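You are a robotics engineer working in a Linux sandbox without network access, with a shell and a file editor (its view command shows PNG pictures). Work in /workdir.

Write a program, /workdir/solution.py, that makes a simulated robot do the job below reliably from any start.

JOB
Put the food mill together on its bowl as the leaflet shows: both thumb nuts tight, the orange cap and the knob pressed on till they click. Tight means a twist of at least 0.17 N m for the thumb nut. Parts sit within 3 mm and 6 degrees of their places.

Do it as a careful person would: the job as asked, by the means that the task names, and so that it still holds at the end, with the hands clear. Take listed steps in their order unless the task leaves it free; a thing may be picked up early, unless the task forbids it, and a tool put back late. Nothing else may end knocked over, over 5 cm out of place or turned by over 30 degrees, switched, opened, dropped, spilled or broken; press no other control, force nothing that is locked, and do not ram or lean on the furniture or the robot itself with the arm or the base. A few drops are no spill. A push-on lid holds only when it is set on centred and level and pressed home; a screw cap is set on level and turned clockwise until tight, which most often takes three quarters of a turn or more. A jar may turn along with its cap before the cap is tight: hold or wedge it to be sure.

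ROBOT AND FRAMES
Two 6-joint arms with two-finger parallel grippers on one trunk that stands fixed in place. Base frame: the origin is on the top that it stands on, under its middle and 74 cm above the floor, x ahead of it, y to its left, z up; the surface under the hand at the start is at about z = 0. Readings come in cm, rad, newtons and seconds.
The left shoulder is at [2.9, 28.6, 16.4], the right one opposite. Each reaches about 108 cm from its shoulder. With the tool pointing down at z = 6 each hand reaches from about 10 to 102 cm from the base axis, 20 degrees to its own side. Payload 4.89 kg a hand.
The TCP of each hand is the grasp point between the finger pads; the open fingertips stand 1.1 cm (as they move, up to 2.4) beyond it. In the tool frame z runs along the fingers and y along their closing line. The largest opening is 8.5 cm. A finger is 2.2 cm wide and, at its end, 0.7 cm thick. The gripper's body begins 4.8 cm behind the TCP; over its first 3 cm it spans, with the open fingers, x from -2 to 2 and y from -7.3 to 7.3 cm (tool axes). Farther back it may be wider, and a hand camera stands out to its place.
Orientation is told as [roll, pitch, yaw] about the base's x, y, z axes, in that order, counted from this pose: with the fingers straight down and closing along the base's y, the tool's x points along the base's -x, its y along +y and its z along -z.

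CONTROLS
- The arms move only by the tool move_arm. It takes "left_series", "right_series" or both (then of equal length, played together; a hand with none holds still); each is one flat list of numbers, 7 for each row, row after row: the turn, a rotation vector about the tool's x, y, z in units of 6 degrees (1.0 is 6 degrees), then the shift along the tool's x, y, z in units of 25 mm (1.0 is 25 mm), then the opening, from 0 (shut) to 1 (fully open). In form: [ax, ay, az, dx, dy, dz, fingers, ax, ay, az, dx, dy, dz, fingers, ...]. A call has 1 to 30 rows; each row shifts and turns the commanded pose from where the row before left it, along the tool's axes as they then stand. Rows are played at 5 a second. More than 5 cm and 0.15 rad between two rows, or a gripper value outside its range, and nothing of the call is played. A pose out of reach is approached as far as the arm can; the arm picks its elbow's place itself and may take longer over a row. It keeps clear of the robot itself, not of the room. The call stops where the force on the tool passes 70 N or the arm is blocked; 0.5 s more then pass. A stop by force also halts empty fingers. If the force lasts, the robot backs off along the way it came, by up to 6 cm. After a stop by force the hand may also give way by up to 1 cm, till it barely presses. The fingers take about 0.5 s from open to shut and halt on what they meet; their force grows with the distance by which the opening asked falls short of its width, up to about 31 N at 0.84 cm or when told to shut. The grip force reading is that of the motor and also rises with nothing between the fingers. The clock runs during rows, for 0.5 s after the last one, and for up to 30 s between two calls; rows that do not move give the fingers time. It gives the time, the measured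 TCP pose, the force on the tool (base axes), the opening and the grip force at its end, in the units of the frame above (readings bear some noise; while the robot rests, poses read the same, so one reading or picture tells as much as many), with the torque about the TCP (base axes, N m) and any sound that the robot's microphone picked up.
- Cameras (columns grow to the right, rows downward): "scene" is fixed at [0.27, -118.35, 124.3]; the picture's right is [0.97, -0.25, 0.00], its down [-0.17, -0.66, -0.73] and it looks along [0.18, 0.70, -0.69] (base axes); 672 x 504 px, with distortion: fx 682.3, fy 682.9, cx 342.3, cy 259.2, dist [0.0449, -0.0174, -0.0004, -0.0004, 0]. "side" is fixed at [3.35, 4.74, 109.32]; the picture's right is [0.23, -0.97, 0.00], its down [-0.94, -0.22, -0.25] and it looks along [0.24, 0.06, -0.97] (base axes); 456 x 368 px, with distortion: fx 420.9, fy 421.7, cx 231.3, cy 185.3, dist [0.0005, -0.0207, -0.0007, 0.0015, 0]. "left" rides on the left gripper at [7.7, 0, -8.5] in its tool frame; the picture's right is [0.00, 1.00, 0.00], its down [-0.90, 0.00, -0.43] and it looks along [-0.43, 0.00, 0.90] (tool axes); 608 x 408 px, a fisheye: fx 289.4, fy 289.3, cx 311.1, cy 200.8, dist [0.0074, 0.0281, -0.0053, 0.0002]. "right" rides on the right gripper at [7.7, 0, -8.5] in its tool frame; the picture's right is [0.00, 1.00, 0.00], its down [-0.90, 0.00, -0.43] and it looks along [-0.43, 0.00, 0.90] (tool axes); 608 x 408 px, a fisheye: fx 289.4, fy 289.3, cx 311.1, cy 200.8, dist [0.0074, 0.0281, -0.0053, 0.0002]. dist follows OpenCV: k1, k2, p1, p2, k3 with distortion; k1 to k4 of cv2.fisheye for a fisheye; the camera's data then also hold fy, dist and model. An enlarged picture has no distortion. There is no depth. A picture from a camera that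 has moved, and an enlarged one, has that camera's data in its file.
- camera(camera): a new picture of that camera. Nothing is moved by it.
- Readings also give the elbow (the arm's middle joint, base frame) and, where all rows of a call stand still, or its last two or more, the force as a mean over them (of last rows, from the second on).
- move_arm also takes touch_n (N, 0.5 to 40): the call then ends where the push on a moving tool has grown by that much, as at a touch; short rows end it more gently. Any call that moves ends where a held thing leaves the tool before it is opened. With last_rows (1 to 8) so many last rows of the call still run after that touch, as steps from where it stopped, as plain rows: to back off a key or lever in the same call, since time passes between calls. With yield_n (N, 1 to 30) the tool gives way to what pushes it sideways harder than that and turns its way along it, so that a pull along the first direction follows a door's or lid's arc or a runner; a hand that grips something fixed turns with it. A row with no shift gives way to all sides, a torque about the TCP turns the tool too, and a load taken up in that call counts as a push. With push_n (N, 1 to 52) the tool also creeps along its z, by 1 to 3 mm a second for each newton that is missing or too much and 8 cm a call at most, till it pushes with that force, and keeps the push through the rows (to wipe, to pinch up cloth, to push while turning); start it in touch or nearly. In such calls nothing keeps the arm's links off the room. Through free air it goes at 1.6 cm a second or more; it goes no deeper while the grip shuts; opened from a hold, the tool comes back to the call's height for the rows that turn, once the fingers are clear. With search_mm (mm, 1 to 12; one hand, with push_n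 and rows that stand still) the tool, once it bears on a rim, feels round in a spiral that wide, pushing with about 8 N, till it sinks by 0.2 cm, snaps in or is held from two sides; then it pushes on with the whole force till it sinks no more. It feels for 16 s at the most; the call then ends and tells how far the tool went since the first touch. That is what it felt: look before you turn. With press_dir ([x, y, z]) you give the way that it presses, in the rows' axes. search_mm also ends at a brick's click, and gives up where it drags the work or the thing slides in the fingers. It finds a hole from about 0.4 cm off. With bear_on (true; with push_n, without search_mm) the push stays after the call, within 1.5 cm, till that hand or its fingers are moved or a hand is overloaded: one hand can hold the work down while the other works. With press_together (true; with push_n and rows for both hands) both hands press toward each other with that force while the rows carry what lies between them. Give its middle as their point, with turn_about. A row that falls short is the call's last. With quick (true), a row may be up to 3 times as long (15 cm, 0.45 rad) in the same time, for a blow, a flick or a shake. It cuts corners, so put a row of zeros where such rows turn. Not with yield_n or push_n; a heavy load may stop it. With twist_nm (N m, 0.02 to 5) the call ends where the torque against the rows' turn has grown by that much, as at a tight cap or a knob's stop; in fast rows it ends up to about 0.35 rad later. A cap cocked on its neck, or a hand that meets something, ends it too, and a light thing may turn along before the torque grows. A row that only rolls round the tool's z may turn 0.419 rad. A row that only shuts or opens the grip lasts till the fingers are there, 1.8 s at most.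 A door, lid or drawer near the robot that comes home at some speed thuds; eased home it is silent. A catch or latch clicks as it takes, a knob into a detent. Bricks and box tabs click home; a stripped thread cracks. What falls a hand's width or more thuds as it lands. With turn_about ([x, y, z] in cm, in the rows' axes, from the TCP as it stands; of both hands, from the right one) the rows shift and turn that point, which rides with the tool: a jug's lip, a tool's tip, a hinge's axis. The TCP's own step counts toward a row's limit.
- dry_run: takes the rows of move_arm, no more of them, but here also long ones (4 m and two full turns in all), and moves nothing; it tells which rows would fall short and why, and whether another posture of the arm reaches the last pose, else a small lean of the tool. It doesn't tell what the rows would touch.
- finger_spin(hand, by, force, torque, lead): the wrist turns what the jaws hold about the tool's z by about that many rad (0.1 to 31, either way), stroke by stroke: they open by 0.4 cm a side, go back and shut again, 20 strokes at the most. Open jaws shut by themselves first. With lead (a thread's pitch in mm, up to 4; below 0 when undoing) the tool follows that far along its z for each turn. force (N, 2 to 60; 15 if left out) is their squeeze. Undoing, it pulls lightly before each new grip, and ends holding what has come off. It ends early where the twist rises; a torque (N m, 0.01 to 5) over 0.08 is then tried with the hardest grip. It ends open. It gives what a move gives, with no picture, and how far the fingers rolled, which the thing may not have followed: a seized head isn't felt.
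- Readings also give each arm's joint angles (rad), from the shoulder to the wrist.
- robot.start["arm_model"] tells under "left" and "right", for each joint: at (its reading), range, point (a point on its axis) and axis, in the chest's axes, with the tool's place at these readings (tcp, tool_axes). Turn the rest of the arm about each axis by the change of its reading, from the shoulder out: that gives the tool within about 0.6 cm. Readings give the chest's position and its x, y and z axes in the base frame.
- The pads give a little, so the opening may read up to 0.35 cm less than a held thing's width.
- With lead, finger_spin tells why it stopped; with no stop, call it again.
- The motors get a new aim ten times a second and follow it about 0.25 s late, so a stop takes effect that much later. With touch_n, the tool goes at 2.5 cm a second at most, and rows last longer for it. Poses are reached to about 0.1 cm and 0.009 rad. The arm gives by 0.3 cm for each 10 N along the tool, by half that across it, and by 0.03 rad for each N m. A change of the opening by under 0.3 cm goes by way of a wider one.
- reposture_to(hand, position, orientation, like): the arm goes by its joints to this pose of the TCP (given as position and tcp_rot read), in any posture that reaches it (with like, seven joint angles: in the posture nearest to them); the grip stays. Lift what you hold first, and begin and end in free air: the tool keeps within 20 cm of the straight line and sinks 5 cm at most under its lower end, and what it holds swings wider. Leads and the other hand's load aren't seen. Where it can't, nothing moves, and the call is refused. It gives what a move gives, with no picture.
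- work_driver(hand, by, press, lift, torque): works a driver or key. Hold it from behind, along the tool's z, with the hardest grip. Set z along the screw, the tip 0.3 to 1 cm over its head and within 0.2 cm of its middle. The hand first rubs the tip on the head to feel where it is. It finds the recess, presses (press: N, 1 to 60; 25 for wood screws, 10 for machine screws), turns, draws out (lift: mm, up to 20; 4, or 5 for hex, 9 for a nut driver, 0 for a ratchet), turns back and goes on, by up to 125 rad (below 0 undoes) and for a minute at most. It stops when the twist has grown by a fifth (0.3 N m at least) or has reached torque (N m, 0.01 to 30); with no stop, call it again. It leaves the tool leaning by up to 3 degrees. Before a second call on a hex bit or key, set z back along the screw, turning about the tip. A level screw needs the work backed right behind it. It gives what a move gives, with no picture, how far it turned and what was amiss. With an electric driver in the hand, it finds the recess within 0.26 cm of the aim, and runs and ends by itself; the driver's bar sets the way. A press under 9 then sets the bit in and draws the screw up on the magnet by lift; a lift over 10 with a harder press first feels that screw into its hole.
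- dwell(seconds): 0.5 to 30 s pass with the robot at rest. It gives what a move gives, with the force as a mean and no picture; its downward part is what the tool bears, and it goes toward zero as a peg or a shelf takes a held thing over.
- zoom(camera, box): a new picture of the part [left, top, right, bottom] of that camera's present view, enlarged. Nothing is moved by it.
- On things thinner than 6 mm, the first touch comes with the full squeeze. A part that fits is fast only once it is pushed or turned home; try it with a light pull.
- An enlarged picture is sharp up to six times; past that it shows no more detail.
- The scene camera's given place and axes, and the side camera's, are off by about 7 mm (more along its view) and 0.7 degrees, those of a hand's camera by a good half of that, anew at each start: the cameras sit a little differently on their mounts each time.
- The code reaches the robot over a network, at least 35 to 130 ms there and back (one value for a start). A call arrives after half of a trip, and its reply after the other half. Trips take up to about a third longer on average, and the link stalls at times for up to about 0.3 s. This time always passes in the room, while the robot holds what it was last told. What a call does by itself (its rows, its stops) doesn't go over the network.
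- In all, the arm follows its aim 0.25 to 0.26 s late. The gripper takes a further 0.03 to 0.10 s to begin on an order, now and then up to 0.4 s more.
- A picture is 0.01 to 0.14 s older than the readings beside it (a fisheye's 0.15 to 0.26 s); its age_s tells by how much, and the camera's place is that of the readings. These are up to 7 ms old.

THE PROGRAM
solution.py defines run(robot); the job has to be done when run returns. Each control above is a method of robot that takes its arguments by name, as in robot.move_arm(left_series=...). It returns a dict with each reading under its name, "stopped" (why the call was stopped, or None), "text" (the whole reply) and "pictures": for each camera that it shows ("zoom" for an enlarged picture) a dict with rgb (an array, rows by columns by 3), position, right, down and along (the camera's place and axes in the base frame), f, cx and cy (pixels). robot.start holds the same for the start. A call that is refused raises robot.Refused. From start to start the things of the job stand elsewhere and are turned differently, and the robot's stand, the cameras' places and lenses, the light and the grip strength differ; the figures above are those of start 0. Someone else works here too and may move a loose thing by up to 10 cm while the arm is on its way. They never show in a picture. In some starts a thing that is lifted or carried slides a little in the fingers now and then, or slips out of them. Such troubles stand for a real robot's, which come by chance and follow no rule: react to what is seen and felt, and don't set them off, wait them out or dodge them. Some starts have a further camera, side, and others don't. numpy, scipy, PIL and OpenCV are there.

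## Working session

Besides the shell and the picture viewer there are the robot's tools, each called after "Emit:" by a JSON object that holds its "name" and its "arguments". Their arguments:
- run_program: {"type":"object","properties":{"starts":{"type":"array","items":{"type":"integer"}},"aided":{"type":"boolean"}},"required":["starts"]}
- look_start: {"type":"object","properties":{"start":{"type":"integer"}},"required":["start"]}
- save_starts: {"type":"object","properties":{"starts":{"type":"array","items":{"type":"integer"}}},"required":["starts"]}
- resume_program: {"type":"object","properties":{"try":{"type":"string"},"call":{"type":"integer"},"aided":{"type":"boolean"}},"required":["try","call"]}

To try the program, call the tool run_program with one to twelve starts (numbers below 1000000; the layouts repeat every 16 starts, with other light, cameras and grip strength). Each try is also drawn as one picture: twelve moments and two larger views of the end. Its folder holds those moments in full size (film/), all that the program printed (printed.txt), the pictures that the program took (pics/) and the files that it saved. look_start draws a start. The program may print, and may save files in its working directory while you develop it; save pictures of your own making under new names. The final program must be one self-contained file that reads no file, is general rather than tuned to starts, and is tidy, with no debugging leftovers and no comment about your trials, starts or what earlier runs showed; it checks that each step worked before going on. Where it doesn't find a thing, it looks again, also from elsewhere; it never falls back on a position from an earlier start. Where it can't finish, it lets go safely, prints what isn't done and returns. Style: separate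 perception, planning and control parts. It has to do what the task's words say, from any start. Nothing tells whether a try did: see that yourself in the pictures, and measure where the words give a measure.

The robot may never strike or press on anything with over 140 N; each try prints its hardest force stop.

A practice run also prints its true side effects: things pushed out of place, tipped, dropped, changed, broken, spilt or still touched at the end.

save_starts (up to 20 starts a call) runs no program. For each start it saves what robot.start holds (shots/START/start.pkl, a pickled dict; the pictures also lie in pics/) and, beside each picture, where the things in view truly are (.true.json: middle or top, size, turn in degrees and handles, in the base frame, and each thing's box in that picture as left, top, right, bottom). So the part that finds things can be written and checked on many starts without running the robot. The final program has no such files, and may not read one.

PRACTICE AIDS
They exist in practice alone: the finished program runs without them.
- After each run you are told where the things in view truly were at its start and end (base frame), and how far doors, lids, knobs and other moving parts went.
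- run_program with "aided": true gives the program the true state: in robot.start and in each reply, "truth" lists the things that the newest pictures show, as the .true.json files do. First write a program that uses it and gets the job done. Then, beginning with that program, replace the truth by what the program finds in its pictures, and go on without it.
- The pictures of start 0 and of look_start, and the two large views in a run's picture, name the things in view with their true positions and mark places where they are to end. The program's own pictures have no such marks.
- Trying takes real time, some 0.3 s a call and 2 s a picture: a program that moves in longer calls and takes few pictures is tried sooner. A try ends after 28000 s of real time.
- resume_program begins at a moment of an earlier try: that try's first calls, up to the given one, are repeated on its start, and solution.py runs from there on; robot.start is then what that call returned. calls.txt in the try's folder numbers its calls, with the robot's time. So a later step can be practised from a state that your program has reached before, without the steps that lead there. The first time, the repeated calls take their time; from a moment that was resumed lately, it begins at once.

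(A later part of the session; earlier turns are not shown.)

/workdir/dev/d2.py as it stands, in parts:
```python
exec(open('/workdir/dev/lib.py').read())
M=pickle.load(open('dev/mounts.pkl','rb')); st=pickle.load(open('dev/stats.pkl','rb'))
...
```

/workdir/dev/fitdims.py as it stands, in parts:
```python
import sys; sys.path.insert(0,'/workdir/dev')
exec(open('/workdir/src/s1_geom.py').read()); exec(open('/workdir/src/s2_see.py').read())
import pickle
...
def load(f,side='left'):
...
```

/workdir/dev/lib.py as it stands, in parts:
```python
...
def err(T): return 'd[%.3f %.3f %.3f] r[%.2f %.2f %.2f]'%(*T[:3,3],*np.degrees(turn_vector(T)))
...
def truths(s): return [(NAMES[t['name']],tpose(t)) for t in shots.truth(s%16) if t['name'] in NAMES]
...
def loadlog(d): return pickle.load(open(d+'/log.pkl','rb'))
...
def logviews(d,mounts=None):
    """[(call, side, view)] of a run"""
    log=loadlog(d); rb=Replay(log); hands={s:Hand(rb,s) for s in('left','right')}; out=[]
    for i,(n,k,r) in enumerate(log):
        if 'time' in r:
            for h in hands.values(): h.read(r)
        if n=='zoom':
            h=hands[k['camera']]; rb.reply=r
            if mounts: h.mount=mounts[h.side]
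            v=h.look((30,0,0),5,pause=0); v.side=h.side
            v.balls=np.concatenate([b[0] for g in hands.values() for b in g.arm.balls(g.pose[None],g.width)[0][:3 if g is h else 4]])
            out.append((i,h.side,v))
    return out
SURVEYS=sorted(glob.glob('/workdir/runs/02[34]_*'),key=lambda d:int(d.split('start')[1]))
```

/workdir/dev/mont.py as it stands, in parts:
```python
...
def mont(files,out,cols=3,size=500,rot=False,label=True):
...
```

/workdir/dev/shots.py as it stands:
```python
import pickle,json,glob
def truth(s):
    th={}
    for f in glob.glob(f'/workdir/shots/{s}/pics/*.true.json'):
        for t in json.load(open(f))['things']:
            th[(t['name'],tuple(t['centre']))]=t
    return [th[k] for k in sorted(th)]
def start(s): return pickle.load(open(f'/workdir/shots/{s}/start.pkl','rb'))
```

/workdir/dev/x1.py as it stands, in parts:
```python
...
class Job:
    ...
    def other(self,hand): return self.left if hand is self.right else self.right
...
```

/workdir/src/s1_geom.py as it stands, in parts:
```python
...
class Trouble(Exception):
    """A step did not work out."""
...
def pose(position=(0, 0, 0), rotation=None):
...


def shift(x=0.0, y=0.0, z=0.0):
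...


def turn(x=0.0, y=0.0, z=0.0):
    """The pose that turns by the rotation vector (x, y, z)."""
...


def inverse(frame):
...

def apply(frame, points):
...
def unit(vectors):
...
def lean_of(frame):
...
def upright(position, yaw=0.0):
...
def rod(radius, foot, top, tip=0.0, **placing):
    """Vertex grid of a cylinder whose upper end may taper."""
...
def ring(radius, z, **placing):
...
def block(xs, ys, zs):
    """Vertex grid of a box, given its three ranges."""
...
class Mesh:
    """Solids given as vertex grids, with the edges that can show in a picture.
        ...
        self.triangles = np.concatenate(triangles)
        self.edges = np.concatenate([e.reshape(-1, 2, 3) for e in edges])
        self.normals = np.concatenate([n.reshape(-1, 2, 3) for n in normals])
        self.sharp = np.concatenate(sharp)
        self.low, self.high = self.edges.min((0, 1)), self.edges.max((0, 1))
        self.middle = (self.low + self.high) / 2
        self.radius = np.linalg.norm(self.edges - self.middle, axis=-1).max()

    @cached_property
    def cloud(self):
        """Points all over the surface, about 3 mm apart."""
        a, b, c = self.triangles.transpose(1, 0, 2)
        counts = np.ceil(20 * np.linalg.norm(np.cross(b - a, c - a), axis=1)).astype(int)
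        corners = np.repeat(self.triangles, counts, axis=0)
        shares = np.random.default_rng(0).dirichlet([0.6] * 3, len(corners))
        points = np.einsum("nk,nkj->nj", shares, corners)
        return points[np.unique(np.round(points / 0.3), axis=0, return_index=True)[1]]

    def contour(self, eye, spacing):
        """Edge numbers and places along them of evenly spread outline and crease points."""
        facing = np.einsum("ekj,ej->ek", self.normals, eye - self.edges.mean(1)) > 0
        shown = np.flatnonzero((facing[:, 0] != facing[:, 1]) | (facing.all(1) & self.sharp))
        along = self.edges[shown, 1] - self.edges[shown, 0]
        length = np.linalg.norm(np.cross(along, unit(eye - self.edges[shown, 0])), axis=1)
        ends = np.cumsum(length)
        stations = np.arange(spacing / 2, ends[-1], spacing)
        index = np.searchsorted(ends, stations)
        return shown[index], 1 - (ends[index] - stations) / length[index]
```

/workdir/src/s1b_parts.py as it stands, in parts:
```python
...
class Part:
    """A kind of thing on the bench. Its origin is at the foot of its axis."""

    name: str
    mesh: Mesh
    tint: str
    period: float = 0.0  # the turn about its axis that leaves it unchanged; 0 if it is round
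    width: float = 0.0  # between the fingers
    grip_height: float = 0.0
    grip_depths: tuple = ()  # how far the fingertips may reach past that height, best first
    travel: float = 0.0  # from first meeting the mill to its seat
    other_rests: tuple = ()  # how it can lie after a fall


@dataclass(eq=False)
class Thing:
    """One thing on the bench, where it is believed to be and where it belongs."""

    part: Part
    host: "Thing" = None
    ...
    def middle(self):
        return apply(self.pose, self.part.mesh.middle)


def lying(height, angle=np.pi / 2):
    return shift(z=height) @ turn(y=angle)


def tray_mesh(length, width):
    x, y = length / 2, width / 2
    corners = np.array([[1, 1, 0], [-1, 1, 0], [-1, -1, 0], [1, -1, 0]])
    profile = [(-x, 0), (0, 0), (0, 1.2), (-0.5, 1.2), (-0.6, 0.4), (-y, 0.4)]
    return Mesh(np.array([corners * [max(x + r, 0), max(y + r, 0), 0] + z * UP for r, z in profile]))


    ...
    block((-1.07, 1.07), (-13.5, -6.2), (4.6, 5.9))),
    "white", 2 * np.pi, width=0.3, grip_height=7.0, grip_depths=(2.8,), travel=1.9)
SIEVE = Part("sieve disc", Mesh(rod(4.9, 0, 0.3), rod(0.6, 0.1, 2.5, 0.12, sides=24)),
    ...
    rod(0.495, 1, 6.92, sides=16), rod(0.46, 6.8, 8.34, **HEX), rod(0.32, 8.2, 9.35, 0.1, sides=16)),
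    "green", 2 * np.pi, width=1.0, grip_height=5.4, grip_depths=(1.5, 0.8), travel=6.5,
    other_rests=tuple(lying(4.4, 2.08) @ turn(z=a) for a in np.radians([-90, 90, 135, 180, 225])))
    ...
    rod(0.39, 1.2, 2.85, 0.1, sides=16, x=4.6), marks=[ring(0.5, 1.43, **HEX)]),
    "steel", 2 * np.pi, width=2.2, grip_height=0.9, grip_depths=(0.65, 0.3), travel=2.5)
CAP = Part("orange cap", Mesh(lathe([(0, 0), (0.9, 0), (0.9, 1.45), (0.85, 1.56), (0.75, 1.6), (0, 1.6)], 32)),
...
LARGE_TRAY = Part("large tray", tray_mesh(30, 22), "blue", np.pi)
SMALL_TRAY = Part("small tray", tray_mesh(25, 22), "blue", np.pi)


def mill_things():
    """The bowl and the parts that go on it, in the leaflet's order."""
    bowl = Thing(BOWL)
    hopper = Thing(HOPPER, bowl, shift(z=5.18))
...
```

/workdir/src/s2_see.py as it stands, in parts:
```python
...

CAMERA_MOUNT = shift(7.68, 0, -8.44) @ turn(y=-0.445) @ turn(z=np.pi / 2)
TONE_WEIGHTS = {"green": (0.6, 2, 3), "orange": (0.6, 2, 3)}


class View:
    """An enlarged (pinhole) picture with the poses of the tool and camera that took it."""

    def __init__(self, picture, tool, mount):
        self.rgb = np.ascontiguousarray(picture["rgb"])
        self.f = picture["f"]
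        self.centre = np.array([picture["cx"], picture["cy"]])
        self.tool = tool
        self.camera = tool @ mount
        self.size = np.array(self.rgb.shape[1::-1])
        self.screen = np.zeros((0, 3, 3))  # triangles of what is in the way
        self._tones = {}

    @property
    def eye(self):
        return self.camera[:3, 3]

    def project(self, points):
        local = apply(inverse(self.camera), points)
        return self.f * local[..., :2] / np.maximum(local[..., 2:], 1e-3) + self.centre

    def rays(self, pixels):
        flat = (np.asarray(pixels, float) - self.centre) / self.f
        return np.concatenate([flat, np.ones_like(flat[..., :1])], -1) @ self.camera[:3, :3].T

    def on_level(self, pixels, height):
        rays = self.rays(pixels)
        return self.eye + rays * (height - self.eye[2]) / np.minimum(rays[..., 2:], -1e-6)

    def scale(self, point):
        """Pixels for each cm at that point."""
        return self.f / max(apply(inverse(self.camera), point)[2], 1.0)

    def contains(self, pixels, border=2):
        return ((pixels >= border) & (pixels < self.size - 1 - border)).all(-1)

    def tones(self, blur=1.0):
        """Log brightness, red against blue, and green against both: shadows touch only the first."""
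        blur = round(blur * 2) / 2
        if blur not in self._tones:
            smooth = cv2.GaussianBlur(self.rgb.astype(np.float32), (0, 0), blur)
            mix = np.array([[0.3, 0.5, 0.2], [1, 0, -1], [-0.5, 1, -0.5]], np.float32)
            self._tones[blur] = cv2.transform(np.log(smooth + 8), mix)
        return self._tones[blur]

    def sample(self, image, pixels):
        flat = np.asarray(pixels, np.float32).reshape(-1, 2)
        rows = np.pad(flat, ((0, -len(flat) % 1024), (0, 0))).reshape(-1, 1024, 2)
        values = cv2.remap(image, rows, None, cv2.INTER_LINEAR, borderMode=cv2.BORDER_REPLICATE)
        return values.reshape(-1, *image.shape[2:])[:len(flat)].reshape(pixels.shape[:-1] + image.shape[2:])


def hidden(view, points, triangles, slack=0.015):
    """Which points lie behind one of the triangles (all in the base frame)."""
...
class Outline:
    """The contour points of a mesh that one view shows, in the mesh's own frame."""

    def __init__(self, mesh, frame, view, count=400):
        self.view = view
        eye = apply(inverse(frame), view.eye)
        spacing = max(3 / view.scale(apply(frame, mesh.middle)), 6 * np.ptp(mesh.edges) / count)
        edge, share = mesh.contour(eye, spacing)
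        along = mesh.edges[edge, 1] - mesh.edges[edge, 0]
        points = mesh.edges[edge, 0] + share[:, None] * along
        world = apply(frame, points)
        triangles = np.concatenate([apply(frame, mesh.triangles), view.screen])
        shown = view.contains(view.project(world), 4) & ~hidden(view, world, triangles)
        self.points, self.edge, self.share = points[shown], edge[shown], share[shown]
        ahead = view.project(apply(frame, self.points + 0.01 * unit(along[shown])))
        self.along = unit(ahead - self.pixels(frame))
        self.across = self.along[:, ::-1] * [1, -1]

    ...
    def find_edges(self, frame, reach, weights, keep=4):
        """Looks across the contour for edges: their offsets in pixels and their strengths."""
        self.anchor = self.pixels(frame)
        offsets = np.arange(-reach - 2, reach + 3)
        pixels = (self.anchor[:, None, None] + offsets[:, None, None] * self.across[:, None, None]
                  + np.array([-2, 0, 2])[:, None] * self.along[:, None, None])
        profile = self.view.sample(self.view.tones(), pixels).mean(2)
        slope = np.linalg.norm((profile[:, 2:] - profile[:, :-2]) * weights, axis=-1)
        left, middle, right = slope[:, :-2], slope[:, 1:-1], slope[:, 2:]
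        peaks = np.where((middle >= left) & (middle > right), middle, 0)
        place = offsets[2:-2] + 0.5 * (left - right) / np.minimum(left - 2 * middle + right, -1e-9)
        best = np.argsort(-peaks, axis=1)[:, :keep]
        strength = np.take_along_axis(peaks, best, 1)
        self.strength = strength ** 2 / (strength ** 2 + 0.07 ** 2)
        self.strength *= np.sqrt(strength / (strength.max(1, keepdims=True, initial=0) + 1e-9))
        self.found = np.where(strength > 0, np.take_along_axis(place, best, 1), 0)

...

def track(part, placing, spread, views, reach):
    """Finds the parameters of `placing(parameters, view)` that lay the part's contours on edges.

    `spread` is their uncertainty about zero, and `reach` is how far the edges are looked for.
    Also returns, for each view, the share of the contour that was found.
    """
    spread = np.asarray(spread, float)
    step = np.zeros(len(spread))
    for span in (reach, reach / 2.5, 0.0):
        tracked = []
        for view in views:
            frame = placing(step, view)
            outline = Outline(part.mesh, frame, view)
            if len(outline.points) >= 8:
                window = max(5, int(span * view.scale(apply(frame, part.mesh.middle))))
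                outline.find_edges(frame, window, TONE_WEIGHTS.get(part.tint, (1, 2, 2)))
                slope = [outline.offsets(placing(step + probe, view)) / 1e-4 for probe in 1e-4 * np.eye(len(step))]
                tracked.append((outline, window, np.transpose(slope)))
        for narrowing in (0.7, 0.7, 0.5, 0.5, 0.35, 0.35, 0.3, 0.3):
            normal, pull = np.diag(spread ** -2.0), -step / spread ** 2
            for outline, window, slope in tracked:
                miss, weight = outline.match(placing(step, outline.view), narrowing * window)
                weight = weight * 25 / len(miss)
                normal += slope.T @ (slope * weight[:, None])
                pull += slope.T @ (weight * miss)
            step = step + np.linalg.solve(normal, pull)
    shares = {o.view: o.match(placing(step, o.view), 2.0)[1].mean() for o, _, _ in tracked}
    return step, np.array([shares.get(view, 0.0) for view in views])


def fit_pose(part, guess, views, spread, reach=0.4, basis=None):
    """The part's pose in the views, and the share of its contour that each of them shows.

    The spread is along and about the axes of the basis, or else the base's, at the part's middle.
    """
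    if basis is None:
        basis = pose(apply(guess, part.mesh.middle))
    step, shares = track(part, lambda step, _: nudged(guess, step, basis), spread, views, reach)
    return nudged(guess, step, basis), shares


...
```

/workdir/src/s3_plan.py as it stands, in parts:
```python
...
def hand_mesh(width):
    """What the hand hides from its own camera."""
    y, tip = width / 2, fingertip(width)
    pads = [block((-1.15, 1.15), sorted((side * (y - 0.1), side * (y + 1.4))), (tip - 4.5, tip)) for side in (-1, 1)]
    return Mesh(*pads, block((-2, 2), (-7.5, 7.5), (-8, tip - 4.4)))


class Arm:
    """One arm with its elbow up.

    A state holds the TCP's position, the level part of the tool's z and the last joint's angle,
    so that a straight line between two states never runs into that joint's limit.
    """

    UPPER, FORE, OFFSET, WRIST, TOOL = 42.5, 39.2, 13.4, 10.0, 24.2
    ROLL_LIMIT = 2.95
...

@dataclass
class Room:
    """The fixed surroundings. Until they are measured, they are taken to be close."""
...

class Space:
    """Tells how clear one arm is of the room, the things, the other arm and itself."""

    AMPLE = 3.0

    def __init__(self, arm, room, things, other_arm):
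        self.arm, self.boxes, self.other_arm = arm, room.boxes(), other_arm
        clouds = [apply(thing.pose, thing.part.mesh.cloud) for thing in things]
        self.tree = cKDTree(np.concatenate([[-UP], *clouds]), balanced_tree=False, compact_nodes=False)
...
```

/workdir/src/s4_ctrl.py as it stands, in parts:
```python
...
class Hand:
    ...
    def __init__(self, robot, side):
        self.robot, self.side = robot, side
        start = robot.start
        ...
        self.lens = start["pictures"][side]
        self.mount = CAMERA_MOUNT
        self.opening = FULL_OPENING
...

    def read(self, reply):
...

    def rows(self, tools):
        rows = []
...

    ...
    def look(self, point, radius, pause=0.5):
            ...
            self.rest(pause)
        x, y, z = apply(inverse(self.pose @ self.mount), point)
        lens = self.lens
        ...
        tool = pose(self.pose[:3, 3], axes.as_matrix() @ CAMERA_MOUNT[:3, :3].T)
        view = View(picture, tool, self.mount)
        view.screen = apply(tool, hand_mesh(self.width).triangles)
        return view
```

```bash
cd /workdir && python3 - <<'E'
import re
p='src/s2_see.py'; s=open(p).read()
old=s[s.index('CAMERA_MOUNT ='):s.index('    @property\n    def eye')]
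new='''CAMERA_MOUNT = shift(7.68, 0, -8.44) @ turn(y=-0.445) @ turn(z=np.pi / 2)
TONE_MIX = np.array([[0.3, 0.5, 0.2], [1, 0, -1], [-0.5, 1, -0.5]], np.float32)
WOOD_TONE = np.array([4.7, 0.51, 0.05])


class Optics:
    """What is learnt about a hand's camera: where it sits and how the bench's wood looks in it."""

    def __init__(self):
        self.mount, self.wood = CAMERA_MOUNT, WOOD_TONE

    def balance(self, views):
        tones = np.concatenate([view.tones[::4, ::4].reshape(-1, 3) for view in views])
        wooden = (np.abs(tones - WOOD_TONE) < [1, 0.25, 0.08]).all(1)
        if wooden.any():
            self.wood = np.median(tones[wooden], 0)


class View:
    """An enlarged (pinhole) picture with the pose of the tool that took it."""

    def __init__(self, picture, tool, optics, screen, arms):
        self.rgb = np.ascontiguousarray(picture["rgb"])
        self.f = picture["f"]
        self.centre = np.array([picture["cx"], picture["cy"]])
        self.size = np.array(self.rgb.shape[1::-1])
        self.tool, self.optics = tool, optics
        self.screen = screen  # triangles of the hand and its load
        self.arms = arms  # balls that fill the rest of the robot

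    @property
    def camera(self):
        return self.tool @ self.optics.mount

'''
s=s.replace(old,new)
old=s[s.index('    def tones(self'):s.index('    def sample(')]
new='''    @property
    def pixels(self):
        return np.stack(np.meshgrid(*map(np.arange, self.size)), -1)

    def brush(self, width):
        """A square for cv2's filters that covers so many cm of the bench."""
        side = width * self.scale(self.on_level(self.size / 2, 2.0))
        return np.ones((2 * int(side / 2) + 1,) * 2, np.uint8)

    @cached_property
    def tones(self):
        """Log brightness, red against blue, and green against both: shadows touch only the first."""
        return cv2.transform(np.log(cv2.GaussianBlur(self.rgb.astype(np.float32), (0, 0), 1) + 8), TONE_MIX)

    @cached_property
    def tints(self):
        light, red, green = cv2.split(self.tones - self.optics.wood.astype(np.float32))
        yellow = green - 0.12 * red
        dark = cv2.morphologyEx(light, cv2.MORPH_BLACKHAT, self.brush(4.5)) > 0.4
        return {"wood": (np.abs(red) < 0.25) & (np.abs(yellow) < 0.035),
                "cream": (np.abs(red + 0.1) < 0.3) & (yellow > 0.035) & (green < 0.2) & (light > -0.8),
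                "green": (green > 0.25) & (red < 0.1),
                "orange": (red > 0.4) & (green < 0.3),
                "grey": (np.abs(red + 0.47) < 0.185) & (green < 0.03) & (light > -0.65),
                "blue": (red < -0.62) & (green < 0.05),
                "black": dark & (green < 0.1) & (light < -0.45) & ((red < -0.12) | (light < -1.1))}

    def tinted(self, part):
        return np.any([self.tints[tint] for tint in part.tints], 0)

    def silhouette(self, triangles):
        a, b, c = apply(inverse(self.camera), triangles).transpose(1, 0, 2)
        shown = ((np.cross(b - a, c - a) * a).sum(1) < 0) & (np.min([a, b, c], 0)[:, 2] > 1)
        mask = np.zeros(self.size[::-1], np.uint8)
        for corners in np.round(8 * self.project(triangles[shown])).astype(np.int32):
            cv2.fillConvexPoly(mask, corners, 1, shift=3)
        return mask

    @cached_property
    def past_arms(self):
        """The pixels that no arm covers."""
        rays = unit(self.rays(self.pixels[2::4, 2::4]))
        towards = self.arms[:, :3] - self.eye
        sine = np.minimum((self.arms[:, 3] + 0.8) / np.linalg.norm(towards, axis=1), 1)
        free = (rays @ unit(towards).T < np.sqrt(1 - sine ** 2)).all(-1)
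        return cv2.resize(free.astype(np.uint8), self.size.tolist(), interpolation=cv2.INTER_NEAREST) > 0

    @cached_property
    def past_robot(self):
        return self.past_arms & (cv2.dilate(self.silhouette(self.screen), self.brush(0.8)) == 0)

'''
s=s.replace(old,new)
s=s.replace('''    def sample(self, image, pixels):
        flat = np.asarray(pixels, np.float32).reshape(-1, 2)
        rows = np.pad(flat, ((0, -len(flat) % 1024), (0, 0))).reshape(-1, 1024, 2)
        values = cv2.remap(image, rows, None, cv2.INTER_LINEAR, borderMode=cv2.BORDER_REPLICATE)
        return values.reshape(-1, *image.shape[2:])[:len(flat)].reshape(pixels.shape[:-1] + image.shape[2:])
''','''
def sample(image, pixels, beyond=None):
    """The image's values at the pixels. Outside it they are `beyond`, or else those of its border."""
    flat = np.asarray(pixels, np.float32).reshape(-1, 2)
    rows = np.pad(flat, ((0, -len(flat) % 1024), (0, 0))).reshape(-1, 1024, 2)
    border = cv2.BORDER_REPLICATE if beyond is None else cv2.BORDER_CONSTANT
    values = cv2.remap(np.asarray(image, np.float32), rows, None, cv2.INTER_LINEAR, None, border, beyond or 0)
    return values.reshape(-1, *image.shape[2:])[:len(flat)].reshape(pixels.shape[:-1] + image.shape[2:])
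''')
s=s.replace('def __init__(self, mesh, frame, view, count=400):','def __init__(self, mesh, frame, view, others=(), count=400):')
s=s.replace('''        triangles = np.concatenate([apply(frame, mesh.triangles), view.screen])
        shown = view.contains(view.project(world), 4) & ~hidden(view, world, triangles)
''','''        triangles = np.concatenate([apply(frame, mesh.triangles), view.screen, *(o.triangles for o in others)])
        pixels = view.project(world)
        shown = view.contains(pixels, 4) & (sample(view.past_arms, pixels) > 0.5) & ~hidden(view, world, triangles)
''')
s=s.replace('self.view.sample(self.view.tones(), pixels)','sample(self.view.tones, pixels)')
s=s.replace('def track(part, placing, spread, views, reach):','def track(part, placing, spread, views, reach, others=()):')
s=s.replace('''    `spread` is their uncertainty about zero, and `reach` is how far the edges are looked for.
''','''    `spread` is their uncertainty about zero, `reach` is how far the edges are looked for,
    and `others` are things that may hide some of it.
''')
s=s.replace("outline = Outline(part.mesh, frame, view)\n","outline = Outline(part.mesh, frame, view, others)\n")
s=s.replace('TONE_WEIGHTS.get(part.tint, (1, 2, 2))','(0.6, 2, 3) if part.tints[0] in ("green", "orange") else (1, 2, 2)')
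s=s.replace('reach=0.4, basis=None):','reach=0.4, others=(), basis=None):').replace('spread, views, reach)\n    return nudged','spread, views, reach, others)\n    return nudged')
s=s.rstrip('\n')+'''


class Search:
    """Finds parts by their colour and shape in those pixels of the views that nothing else explains."""

    UNKNOWN = 0.35  # the worth of a pixel that cannot be seen

    def __init__(self, views, room, known=()):
        self.views, self.known = views, []
        self.open = {view: view.past_robot & room.bench_in(view) for view in views}
        for thing in known:
            self.explain(thing)

    def explain(self, thing):
        self.known.append(thing)
        if thing.part not in TRAYS:
            for view in self.views:
                covered = cv2.dilate(view.silhouette(thing.triangles), view.brush(0.8)) > 0
                self.open[view] &= ~(covered & view.tinted(thing.part))

    def seeds(self, part):
        """The middles of those patches of the part's colour that are large enough."""
        patches = []
        for view in self.views:
            mask = (view.tints[part.tints[0]] & self.open[view]).astype(np.uint8)
            mask = cv2.morphologyEx(mask, cv2.MORPH_OPEN, view.brush(0.45))
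            _, _, stats, middles = cv2.connectedComponentsWithStats(mask)
            for count, point in zip(stats[1:, 4], view.on_level(middles[1:], part.mesh.middle[2] + 0.3)):
                share = count / view.scale(point) ** 2 / part.mesh.radius ** 2
                if share > 0.12:
                    patches.append((abs(np.log(share / 1.5)), point))
        seeds = []
        for _, point in sorted(patches, key=lambda patch: patch[0]):
            if all(np.linalg.norm(point - seed) > 0.6 * part.mesh.radius for seed in seeds):
                seeds.append(point)
        return seeds[:12]

    def align(self, part, rest, seed, evidence):
        """The pose near the seed, lying in that way, that covers the most of the part's colour."""
        mesh = part.mesh
        middle = apply(rest, mesh.middle)
        centred = shift(-middle[0], -middle[1]) @ rest
        points = apply(centred, mesh.landmarks)
        step = mesh.radius / 7
        period = 2 * np.pi if lean_of(rest) % np.pi > 0.3 else part.period * (part.period > 1)
        best = np.array([*seed[:2], 0.4, 0.0])
        grid = [np.arange(-5, 6) * step] * 2 + [[0], np.arange(0, period + 0.01, 0.15)]
        for fineness in (0.6, 0.3, 0.15, 0):
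            trials = best + np.array(list(itertools.product(*grid)))
            trials = trials[np.abs(trials[:, 2] - 0.7) < 0.75]
            cos, sin = np.cos(trials[:, 3:]), np.sin(trials[:, 3:])
            x, y, z = points.T
            placed = np.stack([cos * x - sin * y, sin * x + cos * y, z + 0 * cos], -1) + trials[:, None, :3]
            worth = sum(sample(image, view.project(placed), self.UNKNOWN).mean(1) for view, image in evidence)
            best = trials[np.argmax(worth)]
            finer = fineness * np.arange(-2, 3)
            grid = [finer * step] * 2 + [finer * 0.7, finer * 0.15 if period else [0]]
        return upright(best[:3], best[3]) @ centred

    def agreement(self, part, frame, views):
        """How much more of the part's colour is inside its silhouettes than round them."""
        counts = np.zeros((2, 2))
        for view in views:
            inside = view.silhouette(apply(frame, part.mesh.triangles))
            around = cv2.dilate(inside, view.brush(1.0 + 0.1 * part.mesh.radius)) - inside
            tinted = view.tinted(part)
            for count, area in zip(counts, (inside, around)):
                area = (area > 0) & self.open[view]
                count += np.array([tinted[area].sum(), area.sum()]) / view.scale(frame[:3, 3]) ** 2
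        inside, around = counts[:, 0] / (counts[:, 1] + 0.1 * part.mesh.radius ** 2)
        return inside - around

    def showing(self, point, radius):
        """Up to four views that show the most of what is round the point."""
        probes = point + radius * np.concatenate([ring(0.7, 0, sides=8), [[0, 0, 0]]])
        shares = [sample(self.open[view], view.project(probes), 0).mean() for view in self.views]
        ranks = np.argsort([-share * view.scale(point) for share, view in zip(shares, self.views)])
        return [self.views[rank] for rank in ranks[:4] if shares[rank] > 0.25]

    def find(self, part, near=None, within=np.inf):
        """The part's likeliest pose and a score for it from 0 to 1."""
        seeds = [seed for seed in self.seeds(part) if near is None or np.linalg.norm((seed - near)[:2]) < within]
        images = {view: cv2.blur(np.where(self.open[view], view.tinted(part), self.UNKNOWN).astype(np.float32),
                                 view.brush(0.08 * part.mesh.radius).shape) for view in self.views}
        found = [(0.0, None)]
        for rests in ((np.eye(4),), part.other_rests):
            for seed, rest in itertools.product(seeds, rests):
                views = self.showing(seed, part.mesh.radius)
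                frame = self.align(part, rest, seed, [(view, images[view]) for view in views]) if views else None
                if views and self.agreement(part, frame, views) > 0.25:
                    for flip in (0, np.pi) if part is SMALL_TRAY else (0,):
                        fitted, shares = fit_pose(part, frame @ turn(z=flip), views, part.spread, 0.3 + part.mesh.radius / 12)
                        found.append((self.agreement(part, fitted, views) * np.sqrt(shares.max()), fitted, self.agreement(part, fitted, views), shares))
            found.sort(key=lambda entry: -entry[0])
            if found[0][0] > 0.55:
                break
        return found


class Room:
    """The fixed surroundings. Until they are measured, they are taken to be close."""

    SILL_DEPTH, SILL_HEIGHTS = 22.5, (35.0, 39.0)
    LEAFLET_SIZE, LEAFLET_LEAN = (42.0, 32.7), 0.625

    def __init__(self):
        self.back, self.left, self.right = 62.0, 58.0, -60.0
        self.leaflet = None  # the middle of its foot edge, with x pointing to the wall

    def measure(self, views):
        """Finds the walls and the leaflet from where the bench's wood ends."""
        xs, ys = np.arange(0, 100, 0.5), np.arange(-60, 100, 0.5)
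        cells = np.stack([*np.meshgrid(xs, ys), np.zeros((len(ys), len(xs)))], -1)
        wood = np.zeros(cells.shape[:2], np.uint8)
        for view in views:
            wooden = view.tints["wood"] & (view.tones[..., 0] > view.optics.wood[0] - 1.3)
            seen = sample(wooden & view.past_robot, view.project(cells), 0) > 0.5
            wood |= cv2.morphologyEx(seen.astype(np.uint8), cv2.MORPH_OPEN, np.ones((3, 3)))
        if wood.mean() < 0.1:
            raise Trouble("the bench is not in view")
        self.back = xs[wood.sum(0) > 16].max()
        self.left = ys[wood.sum(1) > 12].max()
        half = self.LEAFLET_SIZE[0] / 2
        front, sides = np.linspace(-half, half, 40), np.linspace(0, 10, 15)
        edge = np.array([(0, y, -1, 0) for y in front] + [(x, s * half, 0, s) for x in sides for s in (-1, 1)])
        trials = np.array(list(itertools.product(np.arange(self.back - 28, self.back - 14, 0.5),
                                                 np.arange(-25, 35, 0.5), np.radians(np.arange(-6, 7)))))
        score = 0
        for outward, worth in ((0.6, 1), (1.8, 0.5), (-0.6, -2), (-3, -2)):
            points = (edge[:, :2] + outward * edge[:, 2:]) @ [1, 1j] * np.exp(1j * trials[:, 2:])
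            points += trials[:, :1] + 1j * trials[:, 1:2]
            score += worth * sample(wood, 2 * np.stack([points.real - xs[0], points.imag - ys[0]], -1)).mean(1)
        x, y, yaw = trials[np.argmax(score)]
        self.leaflet = upright((x, y, 0), yaw)
        self.dbg = wood, score.max()

    def bench_in(self, view):
        """The pixels whose rays reach the free part of the bench."""
        pixels = view.pixels[2::4, 2::4]
        x, y, _ = np.moveaxis(view.on_level(pixels, 0), -1, 0)
        free = (x > 0) & (x < self.back - 0.5) & (y < self.left - 0.5) & (y > -62) & ((x > 9) | (np.abs(y) > 6.5))
        face = inverse(self.leaflet @ turn(y=self.LEAFLET_LEAN))
        eye, rays = apply(face, view.eye), view.rays(pixels) @ face[:3, :3].T
        hit = eye - rays * eye[0] / np.maximum(rays[..., :1], 1e-6)
        free &= (np.abs(hit[..., 1]) > self.LEAFLET_SIZE[0] / 2 + 1.5) | (hit[..., 2] < -0.7)
        return cv2.resize(free.astype(np.uint8), view.size.tolist(), interpolation=cv2.INTER_NEAREST) > 0

    def boxes(self):
        """Frames with the lower and upper corners of the solid boxes in them."""
        far, base = 300, np.eye(4)
        boxes = [(base, (-far, -far, -far), (far, far, 0)),
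                 (base, (self.back - 0.5, -far, 0), (far, far, far)),
                 (base, (-far, self.left - 1, 0), (far, far, far)),
                 (base, (-far, -far, 0), (far, self.right, 9)),
                 (base, (self.back - self.SILL_DEPTH, -far, self.SILL_HEIGHTS[0]), (far, far, self.SILL_HEIGHTS[1])),
                 (base, (-far, -6, 0), (9, 6, 11)), (base, (-far, -4, 0), (3, 4, far))]
        width, length = self.LEAFLET_SIZE
        if self.leaflet is None:
            foot, width = shift(x=self.back - self.SILL_DEPTH), far
        else:
            foot = self.leaflet
        face = foot @ turn(y=self.LEAFLET_LEAN)
        return boxes + [(face, (-0.3, -width / 2 - 0.5, 0), (20, width / 2 + 0.5, length + 0.5))]
'''
open(p,'w').write(s)

p='src/s3_plan.py'; s=open(p).read()
s=s.replace(s[s.index('@dataclass\nclass Room'):s.index('class Space')],'')
open(p,'w').write(s)

p='src/s1_geom.py'; s=open(p).read()
s=s.replace('''    def contour(self, eye''','''    @cached_property
    def landmarks(self):
        """Eighty surface points, as far from each other as they can be."""
        chosen, apart = [], np.full(len(self.cloud), np.inf)
        for _ in range(80):
            chosen.append(self.cloud[np.argmax(apart)])
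            apart = np.minimum(apart, np.linalg.norm(self.cloud - chosen[-1], axis=1))
        return np.array(chosen)

    def contour(self, eye''')
open(p,'w').write(s.rstrip('\n')+'\n')

p='src/s1b_parts.py'; s=open(p).read()
s=s.replace('    tint: str\n','    tints: tuple\n')
s=s.replace('"white", 2','("grey", "green"), 2').replace('"green", 2 * np.pi, width=1.0','("green",), 2 * np.pi, width=1.0')
for t in ('cream','green','black','orange','blue'): s=re.sub(r'(?<![(])(?<!", )"%s"'%t,'("%s",)'%t,s)
s=s.replace('"steel"','("grey",)')
s=s.replace('''    other_rests: tuple = ()  # how it can lie after a fall
''','''    other_rests: tuple = ()  # how it can lie after a fall
    wobble: float = 0.02  # how far it may lean when it stands

    @property
    def spread(self):
        """How uncertain its pose is before a fit: along x, y, z and about them."""
        return 0.5, 0.5, 0.3, self.wobble, self.wobble, 0.1 if self.period else 1e-4
''')
s=s.replace('''        return apply(self.pose, self.part.mesh.middle)
''','''        return apply(self.pose, self.part.mesh.middle)

    @property
    def triangles(self):
        return apply(self.pose, self.part.mesh.triangles)
''')
s=s.replace('def tray_mesh(length, width):','def tray_mesh(length, width, *fittings):').replace('for r, z in profile]))','for r, z in profile]), *fittings)')
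s=s.replace('SMALL_TRAY = Part("small tray", tray_mesh(25, 22), ("blue",), np.pi)','''SMALL_TRAY = Part("small tray", tray_mesh(
    25, 22, block((7.25, 7.8), (0.4, 2.7), (0.4, 1.0)),
    *(block((x - 0.4, x + 0.4), (-4.8, -1.2), (0.4, 1.3)) for x in (-4.5, 4.5)),
    *(rod(radius, 0.4, top, 0.1, sides=12) + [x, y, 0]
      for x, y, radius, top in ((-5.5, 4.5, 0.5, 2.3), (2.5, 7, 0.45, 2.0), (3, 1.5, 0.3, 1.4)))), ("blue",), np.pi)
TRAYS = (LARGE_TRAY, SMALL_TRAY)''')
s=s.replace('travel=2.5)','travel=2.5, wobble=0.12)')
open(p,'w').write('\n\n'+s.lstrip('\n'))

p='src/s4_ctrl.py'; s=open(p).read()
s=s.replace('self.mount = CAMERA_MOUNT','self.optics = Optics()\n        self.other = None').replace('self.pose @ self.mount','self.pose @ self.optics.mount')
s=s.replace('''        view = View(picture, tool, self.mount)
        view.screen = apply(tool, hand_mesh(self.width).triangles)
        return view
''','''        arms = np.concatenate([*self.balls[:2], *self.other.balls])
        return View(picture, tool, self.optics, apply(tool, hand_mesh(self.width).triangles), arms)
''')
s=s.replace('''    def rows(self, tools):''','''    @property
    def balls(self):
        return [group[0] for group in self.arm.balls(self.pose[None], max(self.opening, self.width))[0]]

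    def rows(self, tools):''')
open(p,'w').write(s)

p='dev/lib.py'; s=open(p).read()
s=s.replace("out=[]\n","out=[]; hands['left'].other,hands['right'].other=hands['right'],hands['left']\n")
s=s.replace("h.mount=mounts[h.side]","h.optics.mount=mounts[h.side]")
s='\n'.join(l for l in s.split('\n') if 'v.balls=' not in l)
s+='''
def survey(d,cal=True):
    s=int(d.split('start')[1]); M=pickle.load(open('/workdir/dev/mounts.pkl','rb'))
    vs=[v for _,_,v in logviews(d,M[s] if cal else None)[:9 if '023' in d else 12]]
    for side in('left','right'):
        own=[v for v in vs if v.side==side]; own[0].optics.balance(own)
    return s,vs
COL={'wood':(40,90,140),'cream':(150,230,240),'green':(0,200,0),'orange':(0,120,255),'blue':(160,80,0),'grey':(220,220,220),'black':(255,0,255)}
def tintim(v,op=None):
    im=np.zeros_like(v.rgb)
    for k,c in COL.items(): im[v.tints[k]]=c
    if op is not None: im[~op]//=3
    return im
'''
open(p,'w').write(s)
E
grep -n '("' src/s1b_parts.py | head -30
cat > dev/d3.py <<'E'
exec(open('/workdir/dev/lib.py').read())
ims=[]
for d in SURVEYS:
    s,vs=survey(d,False); room=Room(); t0=time.time(); room.measure(vs)
    t=[t for t in shots.truth(s%16) if 'leaflet' in t['name']][0]; tr=[p for q,p in truths(s) if q is SMALL_TRAY][0]
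    L=upright([*t['centre'][:2],0],np.radians(t['yaw']+90))@shift(x=-9.65)
    print(s,'%.1f %.1f'%(room.back-tr[0,3]-36,room.left-tr[1,3]-88),err(inverse(L)@room.leaflet),'%.2f t%.1f'%(room.dbg[1],time.time()-t0))
    ims.append(cv2.cvtColor(room.dbg[0].T[::-1,::-1]*255,cv2.COLOR_GRAY2BGR))
    if s==int(sys.argv[1]): mont([tintim(v,v.past_robot&room.bench_in(v))[::-1,::-1].copy() for v in vs],'v/b.png',4,400)
mont(ims,'v/a.png',4,320)
E
python3 dev/d3.py 32
```

```text
57:BOWL = Part("bowl", Mesh(lathe(
58:    [(0, 0), (4.9, 0), (6.03, 3.4), (6.06, 7), (5.7, 6.95), (5.7, 3.4), (5.1, 0.44), (0, 0.44)])), ("cream",))
59:HOPPER = Part("hopper", Mesh(
65:    ("grey", "green"), 2 * np.pi, width=0.3, grip_height=7.0, grip_depths=(2.8,), travel=1.9)
66:SIEVE = Part("sieve disc", Mesh(rod(4.9, 0, 0.3), rod(0.6, 0.1, 2.5, 0.12, sides=24)),
67:             ("grey",), width=1.2, grip_height=1.7, grip_depths=(1.0, 0.5), travel=7.0)
68:PADDLE = Part("paddle", Mesh(
71:    ("green",), 2 * np.pi, width=1.0, grip_height=5.4, grip_depths=(1.5, 0.8), travel=6.5,
73:SLEEVE = Part("sleeve", Mesh(tube(0.54, 0.88, 0, 3.5, sides=32)),
74:              ("black",), width=1.76, grip_height=2.3, grip_depths=(1.0, 0.5), travel=6.7,
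76:BRIDGE = Part("bridge bar", Mesh(
79:    ("grey",), np.pi, width=2.4, grip_height=0.3, grip_depths=(0.7, 0.1), travel=3.1)
80:NUT = Part("thumb nut", Mesh(fluted(tube(0.36, 1.24, 0.4, 1.6), 12, 0.08), tube(0.36, 0.7, 0, 0.42, sides=24)),
81:           ("green",), np.pi / 6, width=2.4, grip_height=1.1, grip_depths=(0.75, 0.45, 0.15), travel=0.8,
83:CRANK = Part("crank", Mesh(
86:    ("grey",), 2 * np.pi, width=2.2, grip_height=0.9, grip_depths=(0.65, 0.3), travel=2.5, wobble=0.12)
87:CAP = Part("orange cap", Mesh(lathe([(0, 0), (0.9, 0), (0.9, 1.45), (0.85, 1.56), (0.75, 1.6), (0, 1.6)], 32)),
88:           ("orange",), width=1.8, grip_height=1.1, grip_depths=(0.8, 0.45, 0.15), travel=1.0,
90:KNOB = Part("knob", Mesh(lathe([(0, 0), (1.22, 0), (1.24, 2.8), (1.1, 3.05), (0.7, 3.22), (0, 3.3)], 32)),
91:            ("green",), width=2.45, grip_height=1.9, grip_depths=(1.3, 0.5), travel=1.5,
93:LARGE_TRAY = Part("large tray", tray_mesh(30, 22), ("blue",), np.pi)
94:SMALL_TRAY = Part("small tray", tray_mesh(
98:      for x, y, radius, top in ((-5.5, 4.5, 0.5, 2.3), (2.5, 7, 0.45, 2.0), (3, 1.5, 0.3, 1.4)))), ("blue",), np.pi)
32 -13.0 2.0 d[-10.241 22.256 0.000] r[0.00 0.00 2.00] -0.38 t2.3
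33 -13.0 2.5 d[-13.677 -16.824 0.000] r[0.00 0.00 -3.00] -0.50 t1.7
34 -13.0 2.5 d[-19.550 -11.800 0.000] r[0.00 0.00 4.00] -0.35 t1.3
35 -12.5 1.5 d[-14.060 -16.816 0.000] r[0.00 0.00 -4.00] -0.03 t1.5
36 -13.0 5.0 d[-13.182 -17.714 0.000] r[0.00 0.00 -7.00] -0.77 t1.3
37 -13.0 2.5 d[-16.956 23.039 0.000] r[0.00 0.00 6.00] -0.51 t1.2
38 -13.0 1.5 d[-17.202 20.172 0.000] r[0.00 0.00 1.00] 0.16 t1.6
39 -13.0 3.0 d[-19.547 -17.612 0.000] r[0.00 0.00 7.00] -0.54 t1.6
40 -8.0 3.0 d[-1.450 0.100 0.000] r[0.00 0.00 0.00] -0.20 t1.2
41 -3.0 3.0 d[0.235 -0.272 0.000] r[0.00 0.00 0.00] 1.14 t1.4
42 -13.0 3.0 d[-11.250 3.300 0.000] r[0.00 0.00 6.00] -0.38 t1.7
43 -7.5 3.5 d[-1.259 0.410 0.000] r[0.00 0.00 -4.00] 0.25 t1.4
44 -12.6 2.8 d[-16.961 23.425 0.000] r[0.00 0.00 -2.00] 0.13 t1.9
45 -8.0 3.5 d[-14.548 23.226 0.000] r[0.00 0.00 -1.00] -0.62 t1.0
46 -13.0 2.5 d[-19.649 -17.514 0.000] r[0.00 0.00 7.00] -0.08 t1.2
47 -12.5 2.5 d[-17.671 29.628 0.000] r[0.00 0.00 -5.00] -0.65 t1.2
```

View /workdir/v/a.png

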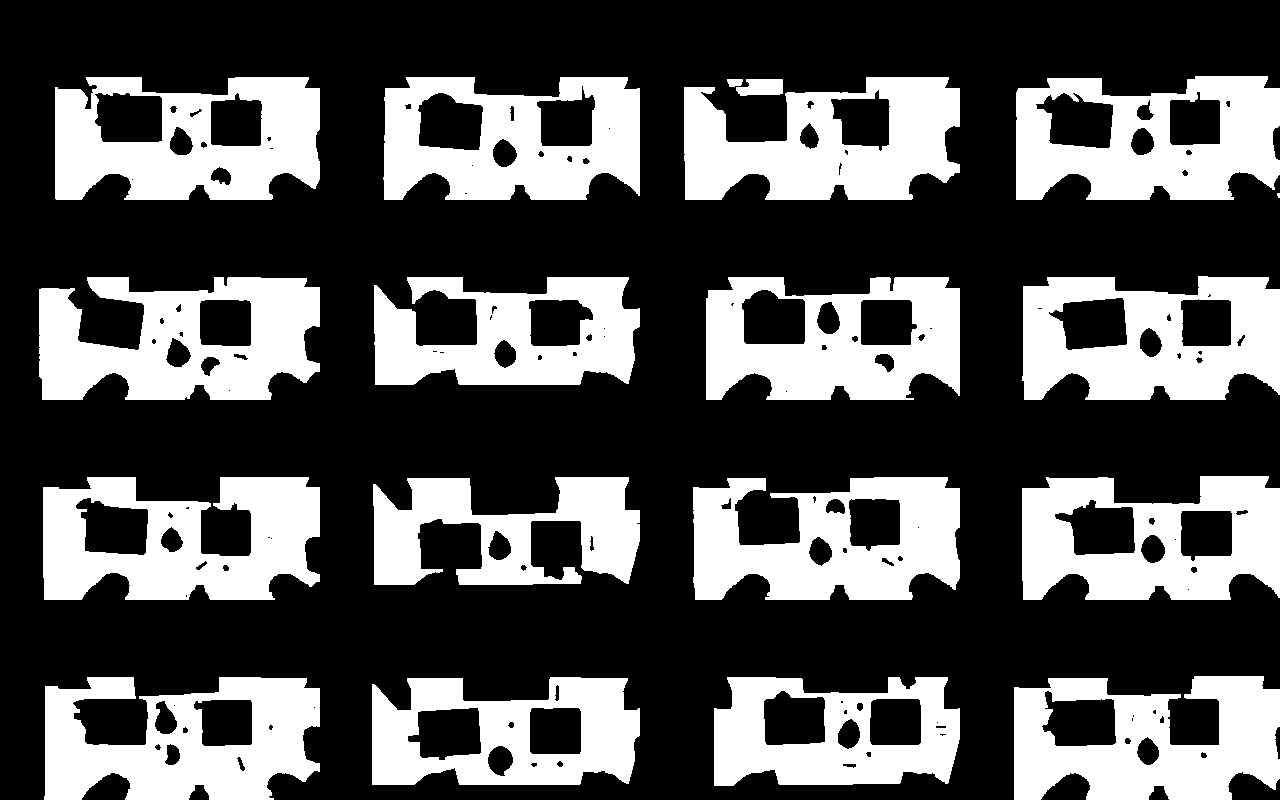

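View /workdir/v/b.png

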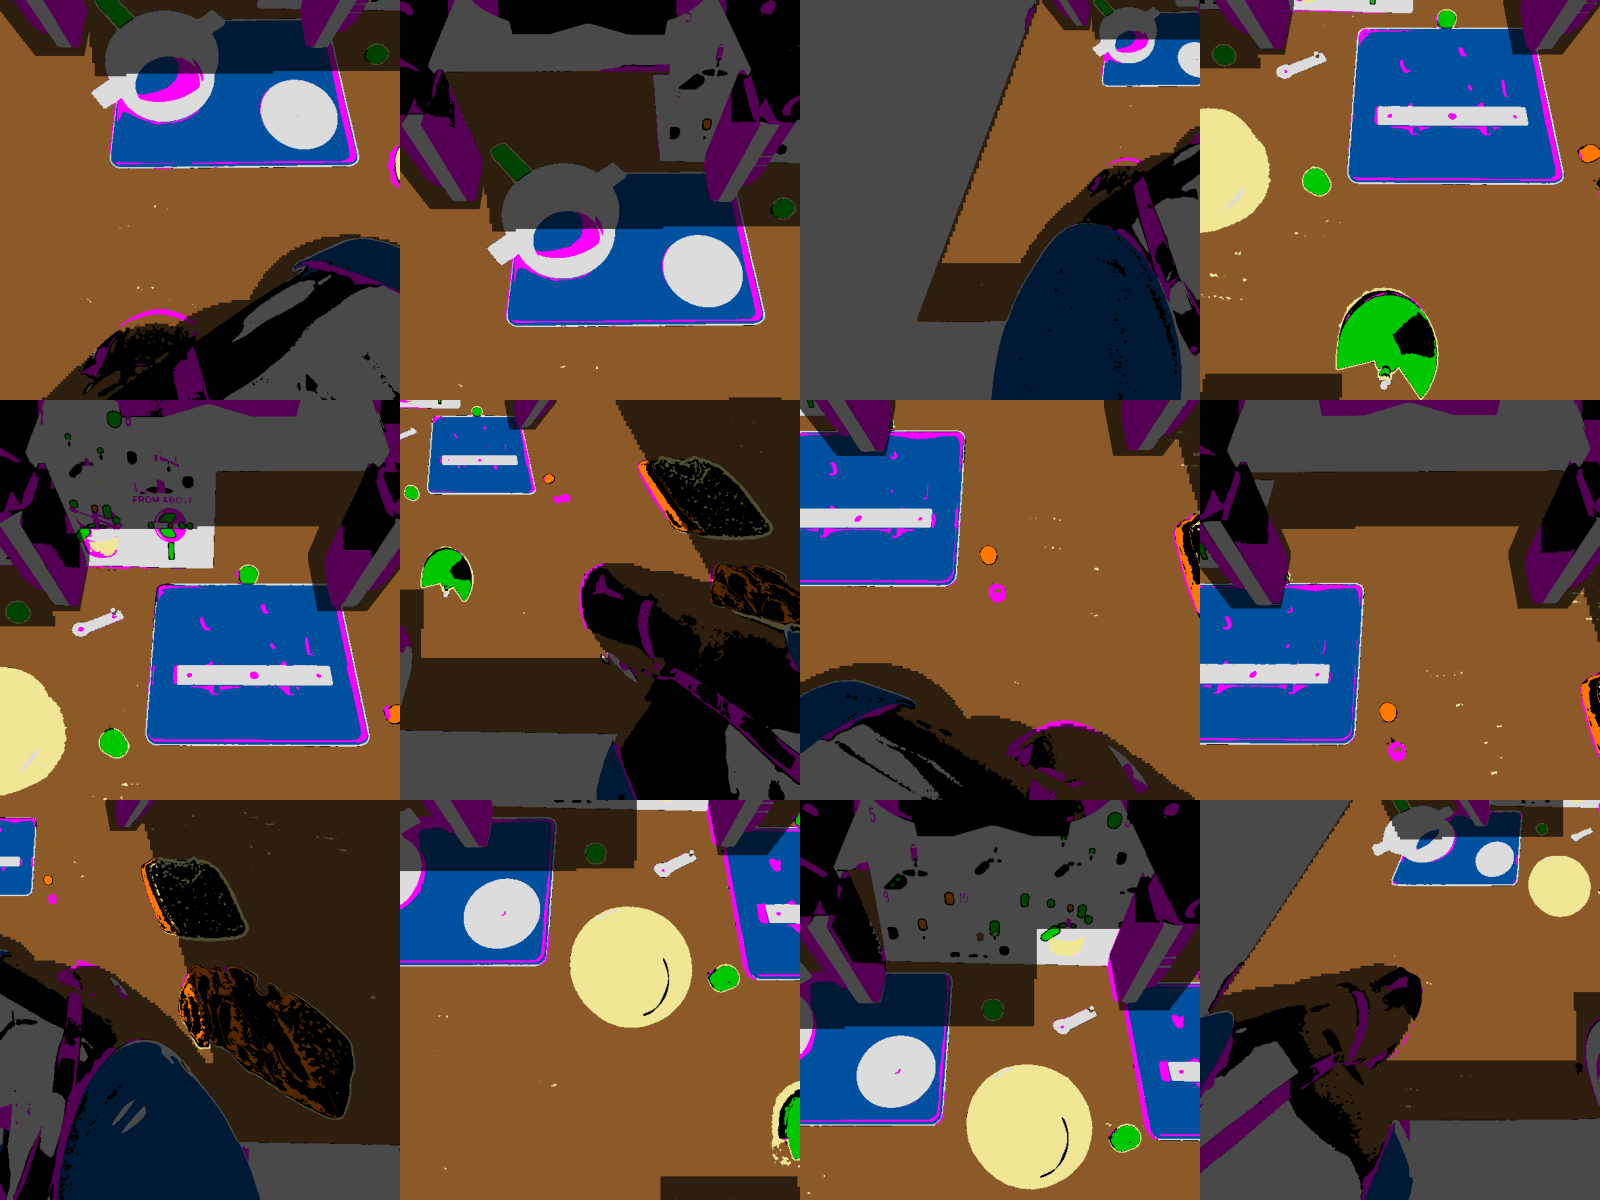

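```bash
cd /workdir && python3 - <<'E'
p='src/s3_plan.py'; s=open(p).read()
old=s[s.index('    pads = [block'):s.index('class Arm:')]
new='''    fingers = [((-1.15, 1.15), (y - 0.05, y + 0.85), (tip - 2, tip)), ((-1.15, 1.15), (y - 0.05, y + 1.4), (tip - 4.5, tip - 2)),
               ((-1.9, 1.9), (y - 0.6, min(y + 3.4, 7.4)), (-8, tip - 4.3))]
    return Mesh(block((-2, 2), (-5, 5), (-9, -4.7)),
                *(block(xs, np.multiply(ys, side), zs) for xs, ys, zs in fingers for side in (-1, 1)))


'''
s=s.replace(old,new); open(p,'w').write(s)
p='src/s2_see.py'; s=open(p).read()
s=s.replace('(green > 0.25) & (red < 0.1)','(green > 0.25) & (red < 0.3)'); open(p,'w').write(s)
E
cat > dev/d4.py <<'E'
exec(open('/workdir/dev/lib.py').read())
ims=[]
s,vs=survey(SURVEYS[0]); sel=[vs[1],vs[7]]
import os
for d in sorted(glob.glob('runs/01[0-9]_start0')):
    if os.path.exists(d+'/log.pkl'):
        try: L=logviews(d)
        except Exception as e: continue
        log=loadlog(d)
        c=[v for i,_,v in L if np.ptp(apply(inverse(v.tool),v.screen)[...,1])<14.7 and v.f<900]
        if c: sel+=c[:1]+c[-1:]
for v in sel[:6]:
    im=np.clip(v.rgb[:,:,::-1]*2.0,0,255).astype(np.uint8).copy(); c,_=cv2.findContours(v.silhouette(v.screen),1,1); cv2.drawContours(im,c,-1,(0,0,255),1); ims.append(im[::-1,::-1].copy())
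mont(ims,'v/b.png',3,500)
E
python3 dev/d3.py 0; python3 dev/d4.py
```

```text
32 0.0 2.0 d[0.150 -0.066 0.000] r[0.00 0.00 -1.00] 1.23 t2.3
33 -0.5 2.5 d[-0.244 -0.346 0.000] r[0.00 0.00 0.00] 1.40 t1.4
34 1.5 2.5 d[0.950 -0.300 0.000] r[0.00 0.00 0.00] 1.33 t0.9
35 -0.5 1.5 d[-0.350 -0.075 0.000] r[0.00 0.00 3.00] 1.18 t1.3
36 1.5 5.0 d[1.455 0.286 0.000] r[0.00 0.00 -1.00] 1.37 t1.1
37 0.0 2.5 d[0.443 0.339 0.000] r[0.00 0.00 -1.00] 1.37 t1.1
38 -0.5 1.5 d[-0.062 -0.631 0.000] r[0.00 0.00 0.00] 1.38 t1.9
39 1.5 3.0 d[0.653 -0.257 0.000] r[0.00 0.00 -3.00] 1.19 t1.1
40 1.0 3.0 d[1.050 0.100 0.000] r[0.00 0.00 -1.00] 1.39 t1.1
41 0.0 3.0 d[0.235 -0.272 0.000] r[0.00 0.00 0.00] 1.15 t1.2
42 0.5 3.0 d[0.250 0.800 0.000] r[0.00 0.00 0.00] 1.31 t1.4
43 -0.5 3.5 d[0.250 -0.064 0.000] r[0.00 0.00 0.00] 1.26 t1.1
44 0.4 2.8 d[0.337 -0.013 0.000] r[0.00 0.00 0.00] 1.33 t1.0
45 1.0 3.5 d[1.048 -0.050 0.000] r[0.00 0.00 0.00] 1.31 t1.4
46 0.0 2.5 d[0.543 0.341 0.000] r[0.00 0.00 1.00] 1.46 t1.4
47 1.0 2.5 d[0.341 0.438 0.000] r[0.00 0.00 1.00] 1.33 t1.0
```

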